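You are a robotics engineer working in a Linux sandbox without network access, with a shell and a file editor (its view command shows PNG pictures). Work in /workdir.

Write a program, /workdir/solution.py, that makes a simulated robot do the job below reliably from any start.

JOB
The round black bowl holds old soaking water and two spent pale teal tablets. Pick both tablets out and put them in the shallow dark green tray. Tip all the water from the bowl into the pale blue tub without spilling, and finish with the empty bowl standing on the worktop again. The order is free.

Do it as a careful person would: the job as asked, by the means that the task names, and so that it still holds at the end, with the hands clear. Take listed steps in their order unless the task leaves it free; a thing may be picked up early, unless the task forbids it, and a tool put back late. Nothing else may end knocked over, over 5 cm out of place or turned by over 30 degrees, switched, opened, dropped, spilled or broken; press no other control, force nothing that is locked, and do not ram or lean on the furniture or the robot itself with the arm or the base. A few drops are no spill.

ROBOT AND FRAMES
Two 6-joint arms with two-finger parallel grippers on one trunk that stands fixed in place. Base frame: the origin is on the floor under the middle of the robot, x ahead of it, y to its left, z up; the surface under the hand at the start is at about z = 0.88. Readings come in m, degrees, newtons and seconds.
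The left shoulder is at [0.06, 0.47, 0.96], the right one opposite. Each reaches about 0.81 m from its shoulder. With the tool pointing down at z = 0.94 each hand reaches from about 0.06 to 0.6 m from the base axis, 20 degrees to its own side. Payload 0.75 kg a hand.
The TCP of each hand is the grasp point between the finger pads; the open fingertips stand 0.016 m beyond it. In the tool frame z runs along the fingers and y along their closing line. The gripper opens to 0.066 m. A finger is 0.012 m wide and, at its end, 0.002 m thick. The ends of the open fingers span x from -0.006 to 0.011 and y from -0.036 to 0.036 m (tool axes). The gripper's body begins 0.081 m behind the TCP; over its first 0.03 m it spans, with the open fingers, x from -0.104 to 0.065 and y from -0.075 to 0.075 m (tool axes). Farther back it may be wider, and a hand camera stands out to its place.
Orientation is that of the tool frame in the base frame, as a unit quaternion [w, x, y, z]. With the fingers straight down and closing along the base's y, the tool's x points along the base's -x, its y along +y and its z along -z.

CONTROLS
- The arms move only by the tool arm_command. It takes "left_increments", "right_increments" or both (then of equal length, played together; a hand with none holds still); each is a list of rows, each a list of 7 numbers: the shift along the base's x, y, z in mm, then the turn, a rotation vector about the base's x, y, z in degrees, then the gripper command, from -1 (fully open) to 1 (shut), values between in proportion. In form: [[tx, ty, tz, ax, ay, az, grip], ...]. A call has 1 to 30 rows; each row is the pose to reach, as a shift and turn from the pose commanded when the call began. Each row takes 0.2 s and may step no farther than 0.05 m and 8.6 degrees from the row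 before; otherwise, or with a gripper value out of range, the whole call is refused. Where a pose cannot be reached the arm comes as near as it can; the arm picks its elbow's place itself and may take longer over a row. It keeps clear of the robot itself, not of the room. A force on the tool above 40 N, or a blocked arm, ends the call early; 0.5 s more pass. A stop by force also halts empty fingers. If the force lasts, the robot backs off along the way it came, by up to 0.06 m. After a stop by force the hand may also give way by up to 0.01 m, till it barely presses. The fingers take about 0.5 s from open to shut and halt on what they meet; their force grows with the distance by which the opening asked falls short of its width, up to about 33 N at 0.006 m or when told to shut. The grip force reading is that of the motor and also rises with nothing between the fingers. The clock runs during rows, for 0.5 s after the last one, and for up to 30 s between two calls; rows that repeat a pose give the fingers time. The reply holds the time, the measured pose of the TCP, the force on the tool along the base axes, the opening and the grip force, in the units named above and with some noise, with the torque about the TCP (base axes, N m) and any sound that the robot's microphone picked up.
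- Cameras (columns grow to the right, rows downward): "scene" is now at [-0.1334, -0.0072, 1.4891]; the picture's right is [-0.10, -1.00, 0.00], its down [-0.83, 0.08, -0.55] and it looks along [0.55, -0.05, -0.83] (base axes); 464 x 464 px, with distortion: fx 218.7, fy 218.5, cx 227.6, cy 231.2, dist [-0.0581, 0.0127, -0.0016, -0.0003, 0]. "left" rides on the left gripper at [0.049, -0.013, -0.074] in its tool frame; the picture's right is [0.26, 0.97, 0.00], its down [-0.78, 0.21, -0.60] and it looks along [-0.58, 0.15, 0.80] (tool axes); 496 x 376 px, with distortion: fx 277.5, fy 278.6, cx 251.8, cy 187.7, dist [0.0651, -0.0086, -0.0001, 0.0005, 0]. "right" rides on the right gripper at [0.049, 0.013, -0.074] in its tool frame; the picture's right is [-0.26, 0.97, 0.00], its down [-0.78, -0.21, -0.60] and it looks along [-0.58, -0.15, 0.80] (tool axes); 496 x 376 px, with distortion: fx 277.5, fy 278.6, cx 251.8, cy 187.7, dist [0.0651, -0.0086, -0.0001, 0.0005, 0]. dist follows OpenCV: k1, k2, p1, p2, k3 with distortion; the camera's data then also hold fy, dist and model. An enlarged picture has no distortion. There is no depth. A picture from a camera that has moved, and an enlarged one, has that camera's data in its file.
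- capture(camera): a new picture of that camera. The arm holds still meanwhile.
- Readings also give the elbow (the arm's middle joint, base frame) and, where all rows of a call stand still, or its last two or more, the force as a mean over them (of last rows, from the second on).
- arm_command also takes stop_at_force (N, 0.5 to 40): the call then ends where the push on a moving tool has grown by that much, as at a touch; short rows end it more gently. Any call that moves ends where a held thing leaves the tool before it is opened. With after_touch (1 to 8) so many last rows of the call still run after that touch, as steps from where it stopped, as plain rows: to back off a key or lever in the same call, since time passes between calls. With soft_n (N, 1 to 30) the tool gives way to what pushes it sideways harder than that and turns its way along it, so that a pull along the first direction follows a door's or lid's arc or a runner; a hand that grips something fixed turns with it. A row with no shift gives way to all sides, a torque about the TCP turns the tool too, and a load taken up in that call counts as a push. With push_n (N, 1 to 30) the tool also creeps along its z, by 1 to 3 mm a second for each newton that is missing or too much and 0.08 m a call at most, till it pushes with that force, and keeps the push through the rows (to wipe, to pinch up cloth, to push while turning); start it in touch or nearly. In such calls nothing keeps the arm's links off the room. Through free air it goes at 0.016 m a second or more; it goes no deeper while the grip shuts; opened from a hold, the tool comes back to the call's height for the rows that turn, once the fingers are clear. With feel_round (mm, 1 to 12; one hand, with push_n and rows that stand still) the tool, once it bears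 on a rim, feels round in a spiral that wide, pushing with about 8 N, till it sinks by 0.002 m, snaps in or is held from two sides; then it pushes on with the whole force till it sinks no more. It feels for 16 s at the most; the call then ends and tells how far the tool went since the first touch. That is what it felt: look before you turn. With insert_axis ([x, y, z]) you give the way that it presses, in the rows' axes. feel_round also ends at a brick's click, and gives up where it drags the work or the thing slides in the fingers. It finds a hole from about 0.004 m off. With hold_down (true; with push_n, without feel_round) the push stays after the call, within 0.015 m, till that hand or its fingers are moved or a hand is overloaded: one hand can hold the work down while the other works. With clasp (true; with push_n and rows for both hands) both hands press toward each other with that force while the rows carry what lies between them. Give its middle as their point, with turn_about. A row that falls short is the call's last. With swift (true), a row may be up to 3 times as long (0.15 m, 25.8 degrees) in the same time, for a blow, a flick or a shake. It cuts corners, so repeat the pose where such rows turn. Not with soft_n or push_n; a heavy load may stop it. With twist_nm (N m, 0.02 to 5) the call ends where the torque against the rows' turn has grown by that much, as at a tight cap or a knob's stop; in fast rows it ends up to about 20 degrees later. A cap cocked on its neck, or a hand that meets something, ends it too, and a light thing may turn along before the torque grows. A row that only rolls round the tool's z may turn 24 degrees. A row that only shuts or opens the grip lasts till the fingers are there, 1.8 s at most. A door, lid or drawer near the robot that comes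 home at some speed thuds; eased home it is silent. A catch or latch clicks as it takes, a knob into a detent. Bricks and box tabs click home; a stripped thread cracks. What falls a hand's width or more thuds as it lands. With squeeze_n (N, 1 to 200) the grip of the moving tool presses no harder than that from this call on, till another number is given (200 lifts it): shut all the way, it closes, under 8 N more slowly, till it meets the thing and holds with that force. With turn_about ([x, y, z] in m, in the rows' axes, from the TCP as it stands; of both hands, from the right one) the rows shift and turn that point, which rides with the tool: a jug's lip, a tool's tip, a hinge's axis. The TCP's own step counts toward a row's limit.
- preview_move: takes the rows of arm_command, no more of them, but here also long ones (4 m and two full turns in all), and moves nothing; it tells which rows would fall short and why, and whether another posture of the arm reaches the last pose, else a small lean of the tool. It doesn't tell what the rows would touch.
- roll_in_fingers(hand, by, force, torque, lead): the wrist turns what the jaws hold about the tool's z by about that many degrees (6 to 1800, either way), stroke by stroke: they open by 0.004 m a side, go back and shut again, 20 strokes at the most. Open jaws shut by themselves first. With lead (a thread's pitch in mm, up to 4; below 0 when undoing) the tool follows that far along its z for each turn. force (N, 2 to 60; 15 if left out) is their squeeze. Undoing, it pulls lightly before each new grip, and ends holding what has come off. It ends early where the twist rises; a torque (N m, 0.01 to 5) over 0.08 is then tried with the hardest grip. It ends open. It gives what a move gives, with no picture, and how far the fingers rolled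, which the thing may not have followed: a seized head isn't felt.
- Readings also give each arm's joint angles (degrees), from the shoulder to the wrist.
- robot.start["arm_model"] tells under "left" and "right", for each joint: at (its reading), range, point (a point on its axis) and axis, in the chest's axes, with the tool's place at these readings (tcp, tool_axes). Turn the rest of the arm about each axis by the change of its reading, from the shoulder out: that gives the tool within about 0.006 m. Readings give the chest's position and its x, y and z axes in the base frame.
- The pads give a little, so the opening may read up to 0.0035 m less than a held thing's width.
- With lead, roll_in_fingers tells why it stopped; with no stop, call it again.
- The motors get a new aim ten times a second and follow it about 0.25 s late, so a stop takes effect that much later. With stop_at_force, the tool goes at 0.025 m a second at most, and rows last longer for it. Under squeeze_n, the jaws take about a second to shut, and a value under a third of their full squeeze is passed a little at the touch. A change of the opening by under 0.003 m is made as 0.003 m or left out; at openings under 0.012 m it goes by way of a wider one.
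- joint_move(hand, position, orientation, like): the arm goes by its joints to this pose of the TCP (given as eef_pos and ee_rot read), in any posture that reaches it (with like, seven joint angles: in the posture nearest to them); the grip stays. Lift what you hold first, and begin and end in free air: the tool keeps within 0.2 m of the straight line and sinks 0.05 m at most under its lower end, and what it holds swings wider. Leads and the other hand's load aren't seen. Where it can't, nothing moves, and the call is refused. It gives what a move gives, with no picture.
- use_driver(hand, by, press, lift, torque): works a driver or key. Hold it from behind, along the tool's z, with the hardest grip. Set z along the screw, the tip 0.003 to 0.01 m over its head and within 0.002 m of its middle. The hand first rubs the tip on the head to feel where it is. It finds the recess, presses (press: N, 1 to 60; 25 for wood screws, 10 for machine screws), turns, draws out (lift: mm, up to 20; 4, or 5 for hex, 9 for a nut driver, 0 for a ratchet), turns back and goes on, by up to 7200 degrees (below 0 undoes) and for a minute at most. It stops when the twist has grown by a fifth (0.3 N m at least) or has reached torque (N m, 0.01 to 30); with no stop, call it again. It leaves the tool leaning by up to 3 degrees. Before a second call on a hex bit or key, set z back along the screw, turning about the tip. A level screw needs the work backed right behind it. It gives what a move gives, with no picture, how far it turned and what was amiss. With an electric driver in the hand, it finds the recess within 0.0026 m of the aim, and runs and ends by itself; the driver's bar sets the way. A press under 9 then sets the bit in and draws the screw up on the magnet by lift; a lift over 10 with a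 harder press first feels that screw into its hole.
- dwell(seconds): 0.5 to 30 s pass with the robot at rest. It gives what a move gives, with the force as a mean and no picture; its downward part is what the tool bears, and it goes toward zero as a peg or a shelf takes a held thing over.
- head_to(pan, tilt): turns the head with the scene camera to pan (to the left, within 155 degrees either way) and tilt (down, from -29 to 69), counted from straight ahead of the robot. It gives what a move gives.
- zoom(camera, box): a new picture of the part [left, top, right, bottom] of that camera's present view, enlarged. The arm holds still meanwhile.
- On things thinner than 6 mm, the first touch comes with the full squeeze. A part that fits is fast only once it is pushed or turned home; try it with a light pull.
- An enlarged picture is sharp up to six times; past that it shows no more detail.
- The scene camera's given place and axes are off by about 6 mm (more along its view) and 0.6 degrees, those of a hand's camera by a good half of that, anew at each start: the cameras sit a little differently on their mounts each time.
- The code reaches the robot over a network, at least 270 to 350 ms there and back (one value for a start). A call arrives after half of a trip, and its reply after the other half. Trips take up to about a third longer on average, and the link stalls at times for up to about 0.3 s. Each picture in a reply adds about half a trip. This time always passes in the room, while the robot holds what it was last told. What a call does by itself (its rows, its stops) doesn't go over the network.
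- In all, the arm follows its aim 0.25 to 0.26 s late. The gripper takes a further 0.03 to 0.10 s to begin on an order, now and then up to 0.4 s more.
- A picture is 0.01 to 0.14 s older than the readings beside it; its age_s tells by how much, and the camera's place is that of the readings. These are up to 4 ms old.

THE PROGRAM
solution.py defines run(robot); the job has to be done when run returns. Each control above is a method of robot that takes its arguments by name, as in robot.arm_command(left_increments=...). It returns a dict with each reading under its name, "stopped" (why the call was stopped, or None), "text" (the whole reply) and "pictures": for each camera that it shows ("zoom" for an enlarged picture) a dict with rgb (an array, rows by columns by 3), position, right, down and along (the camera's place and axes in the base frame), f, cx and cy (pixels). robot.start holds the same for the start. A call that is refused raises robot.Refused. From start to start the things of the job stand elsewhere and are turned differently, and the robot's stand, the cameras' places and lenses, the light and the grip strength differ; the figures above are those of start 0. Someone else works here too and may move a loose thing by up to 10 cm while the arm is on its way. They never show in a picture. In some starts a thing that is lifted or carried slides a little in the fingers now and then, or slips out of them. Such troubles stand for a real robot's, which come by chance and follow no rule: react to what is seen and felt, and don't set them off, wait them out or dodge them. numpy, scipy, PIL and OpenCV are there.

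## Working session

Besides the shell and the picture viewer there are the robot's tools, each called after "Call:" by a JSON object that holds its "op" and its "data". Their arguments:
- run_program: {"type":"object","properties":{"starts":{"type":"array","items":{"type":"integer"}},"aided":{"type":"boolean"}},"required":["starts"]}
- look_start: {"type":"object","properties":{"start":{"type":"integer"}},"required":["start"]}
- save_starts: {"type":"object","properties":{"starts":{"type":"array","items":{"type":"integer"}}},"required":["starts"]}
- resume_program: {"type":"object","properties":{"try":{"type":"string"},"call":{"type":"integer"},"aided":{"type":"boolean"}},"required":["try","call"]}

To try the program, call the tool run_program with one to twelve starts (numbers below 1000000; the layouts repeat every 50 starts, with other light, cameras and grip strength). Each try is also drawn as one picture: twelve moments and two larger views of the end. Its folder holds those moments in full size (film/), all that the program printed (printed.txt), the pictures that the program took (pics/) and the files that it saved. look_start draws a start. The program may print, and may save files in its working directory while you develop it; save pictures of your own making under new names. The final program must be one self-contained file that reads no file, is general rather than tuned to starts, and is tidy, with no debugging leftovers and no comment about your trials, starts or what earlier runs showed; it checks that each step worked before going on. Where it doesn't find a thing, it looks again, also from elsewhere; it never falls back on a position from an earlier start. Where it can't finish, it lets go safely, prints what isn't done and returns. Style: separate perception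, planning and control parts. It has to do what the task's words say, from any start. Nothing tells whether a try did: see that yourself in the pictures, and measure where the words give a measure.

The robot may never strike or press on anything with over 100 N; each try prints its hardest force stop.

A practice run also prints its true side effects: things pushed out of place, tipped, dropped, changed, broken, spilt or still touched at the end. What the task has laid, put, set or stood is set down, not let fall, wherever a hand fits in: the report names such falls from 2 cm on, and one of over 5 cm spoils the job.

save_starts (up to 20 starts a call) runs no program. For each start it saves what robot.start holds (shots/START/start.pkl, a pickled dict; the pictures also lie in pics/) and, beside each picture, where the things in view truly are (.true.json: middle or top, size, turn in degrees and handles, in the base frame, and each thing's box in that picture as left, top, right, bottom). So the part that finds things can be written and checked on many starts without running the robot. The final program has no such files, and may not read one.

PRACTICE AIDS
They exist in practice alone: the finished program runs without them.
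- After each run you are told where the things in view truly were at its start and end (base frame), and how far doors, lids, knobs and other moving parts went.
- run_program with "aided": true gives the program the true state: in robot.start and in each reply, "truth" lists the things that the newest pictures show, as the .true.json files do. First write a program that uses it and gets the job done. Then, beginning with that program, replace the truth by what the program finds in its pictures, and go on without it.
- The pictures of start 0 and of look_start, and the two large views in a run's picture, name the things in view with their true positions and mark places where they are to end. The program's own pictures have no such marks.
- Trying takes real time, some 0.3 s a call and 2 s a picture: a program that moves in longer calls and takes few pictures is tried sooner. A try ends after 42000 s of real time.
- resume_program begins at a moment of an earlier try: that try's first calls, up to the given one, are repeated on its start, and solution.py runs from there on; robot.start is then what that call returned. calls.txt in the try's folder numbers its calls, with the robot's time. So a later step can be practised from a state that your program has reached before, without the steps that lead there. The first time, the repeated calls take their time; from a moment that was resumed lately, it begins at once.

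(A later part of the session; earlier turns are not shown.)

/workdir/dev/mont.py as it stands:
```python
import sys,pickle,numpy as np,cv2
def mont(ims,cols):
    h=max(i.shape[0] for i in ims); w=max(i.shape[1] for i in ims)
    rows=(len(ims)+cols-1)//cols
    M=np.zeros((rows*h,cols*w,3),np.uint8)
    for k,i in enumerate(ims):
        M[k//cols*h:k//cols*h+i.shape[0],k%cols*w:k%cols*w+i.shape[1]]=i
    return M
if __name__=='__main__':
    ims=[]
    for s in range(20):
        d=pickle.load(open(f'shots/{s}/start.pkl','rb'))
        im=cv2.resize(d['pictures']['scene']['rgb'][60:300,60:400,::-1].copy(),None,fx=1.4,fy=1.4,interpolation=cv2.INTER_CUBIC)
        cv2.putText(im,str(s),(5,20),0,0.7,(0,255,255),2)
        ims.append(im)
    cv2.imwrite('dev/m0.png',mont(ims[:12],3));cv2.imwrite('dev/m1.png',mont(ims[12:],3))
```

Call:
{"op": "run_program", "data": {"starts": [1,4,6,9,15,18,53,58,61,64], "aided": true}}

```text
start 1: the program ran to its end; ended at 28 s after 17 calls; force stops 0; side effects: none; picture: runs/005_start1/film.png
truly, at the start (base frame, m): cleaning tablet middle [0.337, 0.067, 0.888], turned -14.0 degrees; spent battery tray middle [0.482, 0.038, 0.895], turned 150.0 degrees; cleaning tablet middle [0.305, 0.075, 0.888], turned -14.0 degrees; tint bowl middle [0.321, 0.071, 0.91], turned -14.0 degrees; detergent tablet tub middle [0.338, -0.185, 0.897], turned -133.0 degrees; brush cup middle [0.398, -0.58, 0.928], turned 0.0 degrees; press-on nail holder middle [0.528, 0.23, 0.894], turned -90.0 degrees; powder brush middle [0.37, -0.7, 0.888], turned 0.0 degrees; nail lamp start button middle [0.543, 0.365, 0.968], slid to -0.0 (shut 0.0, open 0.003); comb middle [0.533, -0.5, 0.883], turned -90.0 degrees; powder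 brush middle [0.37, -0.735, 0.888], turned 0.0 degrees; press-on nail holder middle [0.583, 0.23, 0.894], turned -90.0 degrees; nail lamp middle [0.573, 0.41, 0.922], turned -90.0 degrees; wig stand middle [0.728, -0.4, 1.048], turned -90.0 degrees; heat mat middle [0.548, -0.23, 0.881], turned -90.0 degrees; heated hair brush middle [0.548, -0.23, 0.901], turned -90.0 degrees
truly, at the end (base frame, m): cleaning tablet middle [0.337, 0.067, 0.888], turned -14.0 degrees; spent battery tray middle [0.482, 0.038, 0.895], turned 150.0 degrees; cleaning tablet middle [0.305, 0.075, 0.888], turned -14.0 degrees; tint bowl middle [0.321, 0.071, 0.91], turned -14.0 degrees; detergent tablet tub middle [0.338, -0.185, 0.897], turned -133.0 degrees; brush cup middle [0.398, -0.58, 0.928], turned 0.0 degrees; nail lamp start button middle [0.543, 0.365, 0.968], slid to -0.0 (shut 0.0, open 0.003); nail polish cap middle [0.546, 0.565, 0.936], turned -63.0 degrees; powder brush middle [0.37, -0.7, 0.888], turned 0.0 degrees; comb middle [0.533, -0.5, 0.883], turned -90.0 degrees; nail polish cap middle [0.558, 0.61, 0.936], turned -72.0 degrees; nail polish bottle middle [0.546, 0.565, 0.905], turned -63.0 degrees; nail lamp middle [0.573, 0.41, 0.922], turned -90.0 degrees; heated hair brush switch middle [0.548, -0.321, 0.916], slid to -0.0 (shut 0.0, open 0.013); nail polish cap middle [0.546, 0.655, 0.936], turned -81.0 degrees; powder brush middle [0.37, -0.735, 0.888], turned 0.0 degrees
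truly, parts that move: nail lamp start button slides from 0 (shut) to 3 (open) mm: -0 at the start, -0 to -0 on the way, -0 at the end; heated hair brush switch slides from 0 (shut) to 13 (open) mm: -0 at the start, -0 to -0 on the way, -0 at the end; powder compact lid turns from 0 (shut) to 125 (open) degrees: -0 at the start, -0 to -0 on the way, -0 at the end; felt bit turns from 0 (shut) to 360 (open) degrees: -0 at the start, -0 to -0 on the way, -0 at the end

start 4: the program ran to its end; ended at 26 s after 17 calls; force stops 0; side effects: none; picture: runs/005_start4/film.png
truly, at the start (base frame, m): cleaning tablet middle [0.382, 0.163, 0.888], turned -155.0 degrees; spent battery tray middle [0.639, 0.063, 0.895], turned 175.0 degrees; cleaning tablet middle [0.41, 0.177, 0.888], turned -155.0 degrees; tint bowl middle [0.396, 0.17, 0.91], turned -155.0 degrees; detergent tablet tub middle [0.489, -0.125, 0.897], turned -136.0 degrees; brush cup middle [0.498, -0.58, 0.928], turned 0.0 degrees; powder brush middle [0.47, -0.7, 0.888], turned 0.0 degrees; powder brush middle [0.47, -0.735, 0.888], turned 0.0 degrees; comb middle [0.633, -0.5, 0.883], turned -90.0 degrees; nail lamp start button middle [0.643, 0.365, 0.968], slid to -0.0 (shut 0.0, open 0.003); press-on nail holder middle [0.628, 0.23, 0.894], turned -90.0 degrees; heated hair brush switch middle [0.648, -0.321, 0.916], slid to -0.0 (shut 0.0, open 0.013)
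truly, at the end (base frame, m): cleaning tablet middle [0.382, 0.163, 0.888], turned -155.0 degrees; spent battery tray middle [0.639, 0.063, 0.895], turned 175.0 degrees; cleaning tablet middle [0.41, 0.177, 0.888], turned -155.0 degrees; tint bowl middle [0.396, 0.17, 0.91], turned -155.0 degrees; detergent tablet tub middle [0.489, -0.125, 0.897], turned -136.0 degrees; brush cup middle [0.498, -0.58, 0.928], turned 0.0 degrees; powder brush middle [0.47, -0.7, 0.888], turned 0.0 degrees; powder brush middle [0.47, -0.735, 0.888], turned 0.0 degrees; nail polish cap middle [0.646, 0.565, 0.936], turned -63.0 degrees; nail polish bottle middle [0.646, 0.565, 0.905], turned -63.0 degrees; nail polish cap middle [0.658, 0.61, 0.936], turned -72.0 degrees; nail polish cap middle [0.646, 0.655, 0.936], turned -81.0 degrees
truly, parts that move: nail lamp start button slides from 0 (shut) to 3 (open) mm: -0 at the start, -0 to -0 on the way, -0 at the end; heated hair brush switch slides from 0 (shut) to 13 (open) mm: -0 at the start, -0 to -0 on the way, -0 at the end; powder compact lid turns from 0 (shut) to 125 (open) degrees: -0 at the start, -0 to -0 on the way, -0 at the end; make-up mirror switch slides from 0 (shut) to 13 (open) mm: 0 at the start, 0 to 0 on the way, 0 at the end

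start 6: the program ran to its end; ended at 29 s after 17 calls; force stops 0; side effects: none; picture: runs/005_start6/film.png
truly, at the start (base frame, m): cleaning tablet middle [0.365, -0.023, 0.888], turned 20.0 degrees; spent battery tray middle [0.436, 0.137, 0.895], turned -145.0 degrees; cleaning tablet middle [0.335, -0.035, 0.888], turned 20.0 degrees; tint bowl middle [0.35, -0.029, 0.91], turned 20.0 degrees; detergent tablet tub middle [0.455, -0.208, 0.897], turned -174.0 degrees; press-on nail holder middle [0.578, 0.18, 0.894], turned -90.0 degrees; nail lamp start button middle [0.593, 0.315, 0.968], slid to -0.0 (shut 0.0, open 0.003); heated hair brush middle [0.598, -0.28, 0.901], turned -90.0 degrees
truly, at the end (base frame, m): cleaning tablet middle [0.365, -0.023, 0.888], turned 20.0 degrees; spent battery tray middle [0.436, 0.137, 0.895], turned -145.0 degrees; cleaning tablet middle [0.335, -0.035, 0.888], turned 20.0 degrees; tint bowl middle [0.35, -0.029, 0.91], turned 20.0 degrees; detergent tablet tub middle [0.455, -0.208, 0.897], turned -174.0 degrees; brush cup middle [0.448, -0.63, 0.928], turned 0.0 degrees; hair clip jaw middle [0.414, 0.755, 0.888], turned to -0.0 degrees (shut 0.0, open 20.0); clip tray middle [0.418, 0.75, 0.892], turned -90.0 degrees; hair clip middle [0.423, 0.758, 0.89], turned -85.0 degrees; hair clip jaw middle [0.454, 0.756, 0.888], turned to -0.0 degrees (shut 0.0, open 20.0); hair clip middle [0.464, 0.757, 0.89], turned -90.0 degrees; nail polish cap middle [0.596, 0.515, 0.936], turned -63.0 degrees; nail polish cap middle [0.596, 0.605, 0.936], turned -81.0 degrees; nail polish cap middle [0.608, 0.56, 0.936], turned -72.0 degrees; heated hair brush switch middle [0.598, -0.371, 0.916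], slid to -0.0 (shut 0.0, open 0.013); powder brush middle [0.42, -0.75, 0.888], turned 0.0 degrees
truly, parts that move: nail lamp start button slides from 0 (shut) to 3 (open) mm: -0 at the start, -0 to -0 on the way, -0 at the end; heated hair brush switch slides from 0 (shut) to 13 (open) mm: -0 at the start, -0 to -0 on the way, -0 at the end; hair clip jaw turns from 0 (shut) to 20 (open) degrees: -0 at the start, -0 to -0 on the way, -0 at the end; powder compact lid turns from 0 (shut) to 125 (open) degrees: -0 at the start, -0 to -0 on the way, -0 at the end; hair clip jaw turns from 0 (shut) to 20 (open) degrees: -0 at the start, -0 to -0 on the way, -0 at the end; hair clip jaw turns from 0 (shut) to 20 (open) degrees: -0 at the start, -0 to -0 on the way, -0 at the end

start 9: the program ran to its end; ended at 28 s after 17 calls; force stops 0; side effects: none; picture: runs/005_start9/film.png
truly, at the start (base frame, m): cleaning tablet middle [0.355, 0.085, 0.888], turned -33.0 degrees; spent battery tray middle [0.566, 0.071, 0.895], turned 168.0 degrees; cleaning tablet middle [0.329, 0.103, 0.888], turned -33.0 degrees; tint bowl middle [0.342, 0.094, 0.91], turned -33.0 degrees; detergent tablet tub middle [0.35, -0.084, 0.897], turned 118.0 degrees; nail lamp start button middle [0.593, 0.365, 0.968], slid to -0.0 (shut 0.0, open 0.003); press-on nail holder middle [0.578, 0.23, 0.894], turned -90.0 degrees; heated hair brush middle [0.598, -0.23, 0.901], turned -90.0 degrees; press-on nail holder middle [0.633, 0.23, 0.894], turned -90.0 degrees
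truly, at the end (base frame, m): cleaning tablet middle [0.355, 0.085, 0.888], turned -33.0 degrees; spent battery tray middle [0.566, 0.071, 0.895], turned 168.0 degrees; cleaning tablet middle [0.329, 0.103, 0.888], turned -33.0 degrees; tint bowl middle [0.342, 0.094, 0.91], turned -33.0 degrees; detergent tablet tub middle [0.35, -0.084, 0.897], turned 118.0 degrees; brush cup middle [0.448, -0.58, 0.928], turned 0.0 degrees; powder brush middle [0.42, -0.7, 0.888], turned 0.0 degrees; nail polish cap middle [0.596, 0.565, 0.936], turned -63.0 degrees; powder brush middle [0.42, -0.735, 0.888], turned 0.0 degrees; comb middle [0.583, -0.5, 0.883], turned -90.0 degrees; nail polish cap middle [0.608, 0.61, 0.936], turned -72.0 degrees; nail polish bottle middle [0.596, 0.565, 0.905], turned -63.0 degrees; nail lamp middle [0.623, 0.41, 0.922], turned -90.0 degrees; nail polish cap middle [0.596, 0.655, 0.936], turned -81.0 degrees; heated hair brush switch middle [0.598, -0.321, 0.916], slid to -0.0 (shut 0.0, open 0.013); nail polish bottle middle [0.608, 0.61, 0.905], turned -72.0 degrees
truly, parts that move: nail lamp start button slides from 0 (shut) to 3 (open) mm: -0 at the start, -0 to -0 on the way, -0 at the end; heated hair brush switch slides from 0 (shut) to 13 (open) mm: -0 at the start, -0 to -0 on the way, -0 at the end; powder compact lid turns from 0 (shut) to 125 (open) degrees: -0 at the start, -0 to -0 on the way, -0 at the end; felt bit turns from 0 (shut) to 360 (open) degrees: -0 at the start, -0 to -0 on the way, -0 at the end

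start 15: the program ran to its end; ended at 28 s after 17 calls; force stops 0; side effects: none; picture: runs/005_start15/film.png
truly, at the start (base frame, m): cleaning tablet middle [0.423, 0.062, 0.888], turned 44.0 degrees; spent battery tray middle [0.399, 0.247, 0.895], turned -69.0 degrees; cleaning tablet middle [0.399, 0.04, 0.888], turned 44.0 degrees; tint bowl middle [0.411, 0.051, 0.91], turned 44.0 degrees; detergent tablet tub middle [0.302, -0.106, 0.897], turned -164.0 degrees; press-on nail holder middle [0.528, 0.28, 0.894], turned -90.0 degrees; nail lamp start button middle [0.543, 0.415, 0.968], slid to -0.0 (shut 0.0, open 0.003); heated hair brush middle [0.548, -0.18, 0.901], turned -90.0 degrees; press-on nail holder middle [0.583, 0.28, 0.894], turned -90.0 degrees; heat mat middle [0.548, -0.18, 0.881], turned -90.0 degrees; heated hair brush switch middle [0.548, -0.271, 0.916], slid to -0.0 (shut 0.0, open 0.013)
truly, at the end (base frame, m): cleaning tablet middle [0.423, 0.062, 0.888], turned 44.0 degrees; spent battery tray middle [0.399, 0.247, 0.895], turned -69.0 degrees; cleaning tablet middle [0.399, 0.04, 0.888], turned 44.0 degrees; tint bowl middle [0.411, 0.051, 0.91], turned 44.0 degrees; detergent tablet tub middle [0.302, -0.106, 0.897], turned -164.0 degrees; brush cup middle [0.398, -0.53, 0.928], turned 0.0 degrees; powder brush middle [0.37, -0.65, 0.888], turned 0.0 degrees; nail lamp start button middle [0.543, 0.415, 0.968], slid to -0.0 (shut 0.0, open 0.003); powder brush middle [0.37, -0.685, 0.888], turned 0.0 degrees; comb middle [0.533, -0.45, 0.883], turned -90.0 degrees; nail polish cap middle [0.546, 0.615, 0.936], turned -63.0 degrees; nail lamp middle [0.573, 0.46, 0.922], turned -90.0 degrees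; nail polish cap middle [0.558, 0.66, 0.936], turned -72.0 degrees; nail polish bottle middle [0.546, 0.615, 0.905], turned -63.0 degrees; heated hair brush switch middle [0.548, -0.271, 0.916], slid to -0.0 (shut 0.0, open 0.013); nail polish cap middle [0.546, 0.705, 0.936], turned -81.0 degrees
truly, parts that move: nail lamp start button slides from 0 (shut) to 3 (open) mm: -0 at the start, -0 to -0 on the way, -0 at the end; heated hair brush switch slides from 0 (shut) to 13 (open) mm: -0 at the start, -0 to -0 on the way, -0 at the end; powder compact lid turns from 0 (shut) to 125 (open) degrees: -0 at the start, -0 to -0 on the way, -0 at the end; felt bit turns from 0 (shut) to 360 (open) degrees: -0 at the start, -0 to -0 on the way, -0 at the end; brush washer start button slides from 0 (shut) to 3 (open) mm: -0 at the start, -0 to -0 on the way, -0 at the end

start 18: the program ran to its end; ended at 26 s after 17 calls; force stops 0; side effects: none; picture: runs/005_start18/film.png
truly, at the start (base frame, m): cleaning tablet middle [0.279, 0.115, 0.888], turned -126.0 degrees; spent battery tray middle [0.459, 0.06, 0.895], turned 85.0 degrees; cleaning tablet middle [0.297, 0.141, 0.888], turned -126.0 degrees; tint bowl middle [0.288, 0.128, 0.91], turned -126.0 degrees; detergent tablet tub middle [0.321, -0.153, 0.897], turned -45.0 degrees; brush cup middle [0.398, -0.58, 0.928], turned 0.0 degrees; powder brush middle [0.37, -0.7, 0.888], turned 0.0 degrees; comb middle [0.533, -0.5, 0.883], turned -90.0 degrees; nail lamp start button middle [0.543, 0.365, 0.968], slid to -0.0 (shut 0.0, open 0.003); press-on nail holder middle [0.528, 0.23, 0.894], turned -90.0 degrees; powder brush middle [0.37, -0.735, 0.888], turned 0.0 degrees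; press-on nail holder middle [0.583, 0.23, 0.894], turned -90.0 degrees; nail lamp middle [0.573, 0.41, 0.922], turned -90.0 degrees; wig stand middle [0.728, -0.4, 1.048], turned -90.0 degrees; heat mat middle [0.548, -0.23, 0.881], turned -90.0 degrees; heated hair brush middle [0.548, -0.23, 0.901], turned -90.0 degrees
truly, at the end (base frame, m): cleaning tablet middle [0.279, 0.115, 0.888], turned -126.0 degrees; spent battery tray middle [0.459, 0.06, 0.895], turned 85.0 degrees; cleaning tablet middle [0.297, 0.141, 0.888], turned -126.0 degrees; tint bowl middle [0.288, 0.128, 0.91], turned -126.0 degrees; detergent tablet tub middle [0.321, -0.153, 0.897], turned -45.0 degrees; brush cup middle [0.398, -0.58, 0.928], turned 0.0 degrees; nail lamp start button middle [0.543, 0.365, 0.968], slid to -0.0 (shut 0.0, open 0.003); nail polish cap middle [0.546, 0.565, 0.936], turned -63.0 degrees; powder brush middle [0.37, -0.7, 0.888], turned 0.0 degrees; comb middle [0.533, -0.5, 0.883], turned -90.0 degrees; nail polish cap middle [0.558, 0.61, 0.936], turned -72.0 degrees; nail polish bottle middle [0.546, 0.565, 0.905], turned -63.0 degrees; nail lamp middle [0.573, 0.41, 0.922], turned -90.0 degrees; heated hair brush switch middle [0.548, -0.321, 0.916], slid to -0.0 (shut 0.0, open 0.013); powder brush middle [0.37, -0.735, 0.888], turned 0.0 degrees; nail polish cap middle [0.546, 0.655, 0.936], turned -81.0 degrees
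truly, parts that move: nail lamp start button slides from 0 (shut) to 3 (open) mm: -0 at the start, -0 to -0 on the way, -0 at the end; heated hair brush switch slides from 0 (shut) to 13 (open) mm: -0 at the start, -0 to -0 on the way, -0 at the end; powder compact lid turns from 0 (shut) to 125 (open) degrees: -0 at the start, -0 to -0 on the way, -0 at the end; felt bit turns from 0 (shut) to 360 (open) degrees: -0 at the start, -0 to -0 on the way, -0 at the end

start 53: the program ran to its end; ended at 26 s after 17 calls; force stops 0; side effects: none; picture: runs/005_start53/film.png
truly, at the start (base frame, m): cleaning tablet middle [0.303, 0.084, 0.888], turned 86.0 degrees; spent battery tray middle [0.472, 0.053, 0.895], turned -86.0 degrees; cleaning tablet middle [0.301, 0.052, 0.888], turned 86.0 degrees; tint bowl middle [0.302, 0.068, 0.91], turned 86.0 degrees; detergent tablet tub middle [0.375, -0.116, 0.897], turned -110.0 degrees; brush cup middle [0.398, -0.58, 0.928], turned 0.0 degrees; powder brush middle [0.37, -0.7, 0.888], turned 0.0 degrees; comb middle [0.533, -0.5, 0.883], turned -90.0 degrees; powder brush middle [0.37, -0.735, 0.888], turned 0.0 degrees; press-on nail holder middle [0.528, 0.23, 0.894], turned -90.0 degrees; nail lamp start button middle [0.543, 0.365, 0.968], slid to -0.0 (shut 0.0, open 0.003); press-on nail holder middle [0.583, 0.23, 0.894], turned -90.0 degrees; heat mat middle [0.548, -0.23, 0.881], turned -90.0 degrees; wig stand middle [0.728, -0.4, 1.048], turned -90.0 degrees; heated hair brush middle [0.548, -0.23, 0.901], turned -90.0 degrees
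truly, at the end (base frame, m): cleaning tablet middle [0.303, 0.084, 0.888], turned 86.0 degrees; spent battery tray middle [0.472, 0.053, 0.895], turned -86.0 degrees; cleaning tablet middle [0.301, 0.052, 0.888], turned 86.0 degrees; tint bowl middle [0.302, 0.068, 0.91], turned 86.0 degrees; detergent tablet tub middle [0.375, -0.116, 0.897], turned -110.0 degrees; brush cup middle [0.398, -0.58, 0.928], turned 0.0 degrees; nail polish cap middle [0.546, 0.565, 0.936], turned -63.0 degrees; powder brush middle [0.37, -0.7, 0.888], turned 0.0 degrees; comb middle [0.533, -0.5, 0.883], turned -90.0 degrees; nail polish cap middle [0.558, 0.61, 0.936], turned -72.0 degrees; nail polish bottle middle [0.546, 0.565, 0.905], turned -63.0 degrees; nail lamp middle [0.573, 0.41, 0.922], turned -90.0 degrees; nail polish cap middle [0.546, 0.655, 0.936], turned -81.0 degrees; heated hair brush switch middle [0.548, -0.321, 0.916], slid to -0.0 (shut 0.0, open 0.013); powder brush middle [0.37, -0.735, 0.888], turned 0.0 degrees; nail polish bottle middle [0.558, 0.61, 0.905], turned -72.0 degrees
truly, parts that move: nail lamp start button slides from 0 (shut) to 3 (open) mm: -0 at the start, -0 to -0 on the way, -0 at the end; heated hair brush switch slides from 0 (shut) to 13 (open) mm: -0 at the start, -0 to -0 on the way, -0 at the end; powder compact lid turns from 0 (shut) to 125 (open) degrees: -0 at the start, -0 to -0 on the way, -0 at the end; felt bit turns from 0 (shut) to 360 (open) degrees: -0 at the start, -0 to -0 on the way, -0 at the end

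start 58: the program ran to its end; ended at 26 s after 17 calls; force stops 0; side effects: none; picture: runs/005_start58/film.png
truly, at the start (base frame, m): cleaning tablet middle [0.298, 0.168, 0.888], turned 81.0 degrees; spent battery tray middle [0.457, 0.111, 0.895], turned 48.0 degrees; cleaning tablet middle [0.292, 0.136, 0.888], turned 81.0 degrees; tint bowl middle [0.295, 0.152, 0.91], turned 81.0 degrees; detergent tablet tub middle [0.398, -0.111, 0.897], turned 94.0 degrees; brush cup middle [0.398, -0.53, 0.928], turned 0.0 degrees; powder brush middle [0.37, -0.65, 0.888], turned 0.0 degrees; powder brush middle [0.37, -0.685, 0.888], turned 0.0 degrees; comb middle [0.533, -0.45, 0.883], turned -90.0 degrees; press-on nail holder middle [0.528, 0.28, 0.894], turned -90.0 degrees; nail lamp start button middle [0.543, 0.415, 0.968], slid to -0.0 (shut 0.0, open 0.003); press-on nail holder middle [0.583, 0.28, 0.894], turned -90.0 degrees; hair dryer middle [0.66, -0.632, 0.922], turned -90.0 degrees
truly, at the end (base frame, m): cleaning tablet middle [0.298, 0.168, 0.888], turned 81.0 degrees; spent battery tray middle [0.457, 0.111, 0.895], turned 48.0 degrees; cleaning tablet middle [0.292, 0.136, 0.888], turned 81.0 degrees; tint bowl middle [0.295, 0.152, 0.91], turned 81.0 degrees; detergent tablet tub middle [0.398, -0.111, 0.897], turned 94.0 degrees; brush cup middle [0.398, -0.53, 0.928], turned 0.0 degrees; powder brush middle [0.37, -0.65, 0.888], turned 0.0 degrees; powder brush middle [0.37, -0.685, 0.888], turned 0.0 degrees; nail polish cap middle [0.546, 0.615, 0.936], turned -63.0 degrees; nail lamp middle [0.573, 0.46, 0.922], turned -90.0 degrees; comb middle [0.533, -0.45, 0.883], turned -90.0 degrees; nail polish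 bottle middle [0.546, 0.615, 0.905], turned -63.0 degrees; nail polish cap middle [0.558, 0.66, 0.936], turned -72.0 degrees; press-on nail holder middle [0.528, 0.28, 0.894], turned -90.0 degrees; nail polish cap middle [0.546, 0.705, 0.936], turned -81.0 degrees; nail polish bottle middle [0.558, 0.66, 0.905], turned -72.0 degrees
truly, parts that move: nail lamp start button slides from 0 (shut) to 3 (open) mm: -0 at the start, -0 to -0 on the way, -0 at the end; heated hair brush switch slides from 0 (shut) to 13 (open) mm: -0 at the start, -0 to -0 on the way, -0 at the end; powder compact lid turns from 0 (shut) to 125 (open) degrees: -0 at the start, -0 to -0 on the way, -0 at the end; make-up mirror switch slides from 0 (shut) to 13 (open) mm: 0 at the start, 0 to 0 on the way, 0 at the end; felt bit turns from 0 (shut) to 360 (open) degrees: -0 at the start, -0 to -0 on the way, -0 at the end

start 61: the program ran to its end; ended at 26 s after 17 calls; force stops 0; side effects: none; picture: runs/005_start61/film.png
truly, at the start (base frame, m): cleaning tablet middle [0.279, 0.159, 0.888], turned 164.0 degrees; spent battery tray middle [0.53, 0.083, 0.895], turned -89.0 degrees; cleaning tablet middle [0.309, 0.149, 0.888], turned 164.0 degrees; tint bowl middle [0.294, 0.154, 0.91], turned 164.0 degrees; detergent tablet tub middle [0.324, -0.125, 0.897], turned 155.0 degrees; brush cup middle [0.398, -0.58, 0.928], turned 0.0 degrees; press-on nail holder middle [0.528, 0.23, 0.894], turned -90.0 degrees; nail lamp start button middle [0.543, 0.365, 0.968], slid to -0.0 (shut 0.0, open 0.003); powder brush middle [0.37, -0.7, 0.888], turned 0.0 degrees; comb middle [0.533, -0.5, 0.883], turned -90.0 degrees; powder brush middle [0.37, -0.735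, 0.888], turned 0.0 degrees; press-on nail holder middle [0.583, 0.23, 0.894], turned -90.0 degrees; nail lamp middle [0.573, 0.41, 0.922], turned -90.0 degrees; wig stand middle [0.728, -0.4, 1.048], turned -90.0 degrees; heat mat middle [0.548, -0.23, 0.881], turned -90.0 degrees; heated hair brush middle [0.548, -0.23, 0.901], turned -90.0 degrees
truly, at the end (base frame, m): cleaning tablet middle [0.279, 0.159, 0.888], turned 164.0 degrees; spent battery tray middle [0.53, 0.083, 0.895], turned -89.0 degrees; cleaning tablet middle [0.309, 0.149, 0.888], turned 164.0 degrees; tint bowl middle [0.294, 0.154, 0.91], turned 164.0 degrees; detergent tablet tub middle [0.324, -0.125, 0.897], turned 155.0 degrees; brush cup middle [0.398, -0.58, 0.928], turned 0.0 degrees; powder brush middle [0.37, -0.7, 0.888], turned 0.0 degrees; nail polish cap middle [0.546, 0.565, 0.936], turned -63.0 degrees; powder brush middle [0.37, -0.735, 0.888], turned 0.0 degrees; comb middle [0.533, -0.5, 0.883], turned -90.0 degrees; nail polish cap middle [0.558, 0.61, 0.936], turned -72.0 degrees; nail polish bottle middle [0.546, 0.565, 0.905], turned -63.0 degrees; nail lamp middle [0.573, 0.41, 0.922], turned -90.0 degrees; nail polish cap middle [0.546, 0.655, 0.936], turned -81.0 degrees; nail polish bottle middle [0.558, 0.61, 0.905], turned -72.0 degrees; heated hair brush switch middle [0.548, -0.321, 0.916], slid to -0.0 (shut 0.0, open 0.013)
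truly, parts that move: nail lamp start button slides from 0 (shut) to 3 (open) mm: -0 at the start, -0 to -0 on the way, -0 at the end; heated hair brush switch slides from 0 (shut) to 13 (open) mm: -0 at the start, -0 to -0 on the way, -0 at the end; make-up mirror switch slides from 0 (shut) to 13 (open) mm: 0 at the start, 0 to 0 on the way, 0 at the end; powder compact lid turns from 0 (shut) to 125 (open) degrees: -0 at the start, -0 to -0 on the way, -0 at the end; felt bit turns from 0 (shut) to 360 (open) degrees: -0 at the start, -0 to -0 on the way, -0 at the end

start 64: the program ran to its end; ended at 26 s after 17 calls; force stops 0; side effects: none; picture: runs/005_start64/film.png
truly, at the start (base frame, m): cleaning tablet middle [0.322, 0.103, 0.888], turned 171.0 degrees; spent battery tray middle [0.504, -0.052, 0.895], turned -5.0 degrees; cleaning tablet middle [0.354, 0.099, 0.888], turned 171.0 degrees; tint bowl middle [0.338, 0.101, 0.91], turned 171.0 degrees; detergent tablet tub middle [0.329, -0.157, 0.897], turned 170.0 degrees; brush cup middle [0.398, -0.63, 0.928], turned 0.0 degrees; nail lamp start button middle [0.543, 0.315, 0.968], slid to -0.0 (shut 0.0, open 0.003); press-on nail holder middle [0.528, 0.18, 0.894], turned -90.0 degrees; heated hair brush switch middle [0.548, -0.371, 0.916], slid to -0.0 (shut 0.0, open 0.013); comb middle [0.533, -0.55, 0.883], turned -90.0 degrees; press-on nail holder middle [0.583, 0.18, 0.894], turned -90.0 degrees; powder brush middle [0.37, -0.75, 0.888], turned 0.0 degrees; nail lamp middle [0.573, 0.36, 0.922], turned -90.0 degrees; heated hair brush middle [0.548, -0.28, 0.901], turned -90.0 degrees; heat mat middle [0.548, -0.28, 0.881], turned -90.0 degrees; powder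 brush middle [0.37, -0.785, 0.888], turned 0.0 degrees
truly, at the end (base frame, m): cleaning tablet middle [0.322, 0.103, 0.888], turned 171.0 degrees; spent battery tray middle [0.504, -0.052, 0.895], turned -5.0 degrees; cleaning tablet middle [0.354, 0.099, 0.888], turned 171.0 degrees; tint bowl middle [0.338, 0.101, 0.91], turned 171.0 degrees; detergent tablet tub middle [0.329, -0.157, 0.897], turned 170.0 degrees; brush cup middle [0.398, -0.63, 0.928], turned 0.0 degrees; nail polish cap middle [0.546, 0.515, 0.936], turned -63.0 degrees; nail polish cap middle [0.558, 0.56, 0.936], turned -72.0 degrees; heated hair brush switch middle [0.548, -0.371, 0.916], slid to -0.0 (shut 0.0, open 0.013); nail polish cap middle [0.546, 0.605, 0.936], turned -81.0 degrees; nail polish bottle middle [0.546, 0.515, 0.905], turned -63.0 degrees; comb middle [0.533, -0.55, 0.883], turned -90.0 degrees; nail polish bottle middle [0.558, 0.56, 0.905], turned -72.0 degrees; nail lamp middle [0.573, 0.36, 0.922], turned -90.0 degrees; nail polish bottle middle [0.546, 0.605, 0.905], turned -81.0 degrees; nail polish cap middle [0.558, 0.65, 0.936], turned -90.0 degrees
truly, parts that move: nail lamp start button slides from 0 (shut) to 3 (open) mm: -0 at the start, -0 to -0 on the way, -0 at the end; heated hair brush switch slides from 0 (shut) to 13 (open) mm: -0 at the start, -0 to -0 on the way, -0 at the end; powder compact lid turns from 0 (shut) to 125 (open) degrees: -0 at the start, -0 to -0 on the way, -0 at the end; make-up mirror switch slides from 0 (shut) to 13 (open) mm: 0 at the start, 0 to 0 on the way, 0 at the end; felt bit turns from 0 (shut) to 360 (open) degrees: -0 at the start, -0 to -0 on the way, -0 at the end
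```

```bash
cd /workdir/dev
cat > t7.py <<'E'
from lib import *
import glob
ims=[]
for f in ['1','4','15','18','61','64']:
    L=pickle.load(open(f'../runs/005_start{f}/log.pkl','rb'))
    row=[L['all']['rgb'],L['tiles'][0]['rgb'],L['hand'][1][2]['rgb'],L['hand'][3][2]['rgb']]
    ims+=[cv2.resize(i[...,::-1],(int(i.shape[1]*250/i.shape[0]),250),interpolation=cv2.INTER_AREA) for i in row]
rows=[np.hstack(ims[k:k+4]) for k in range(0,len(ims),4)]
cv2.imwrite('v.png',np.vstack(rows))
E
python t7.py
```

```text
(no output)
```

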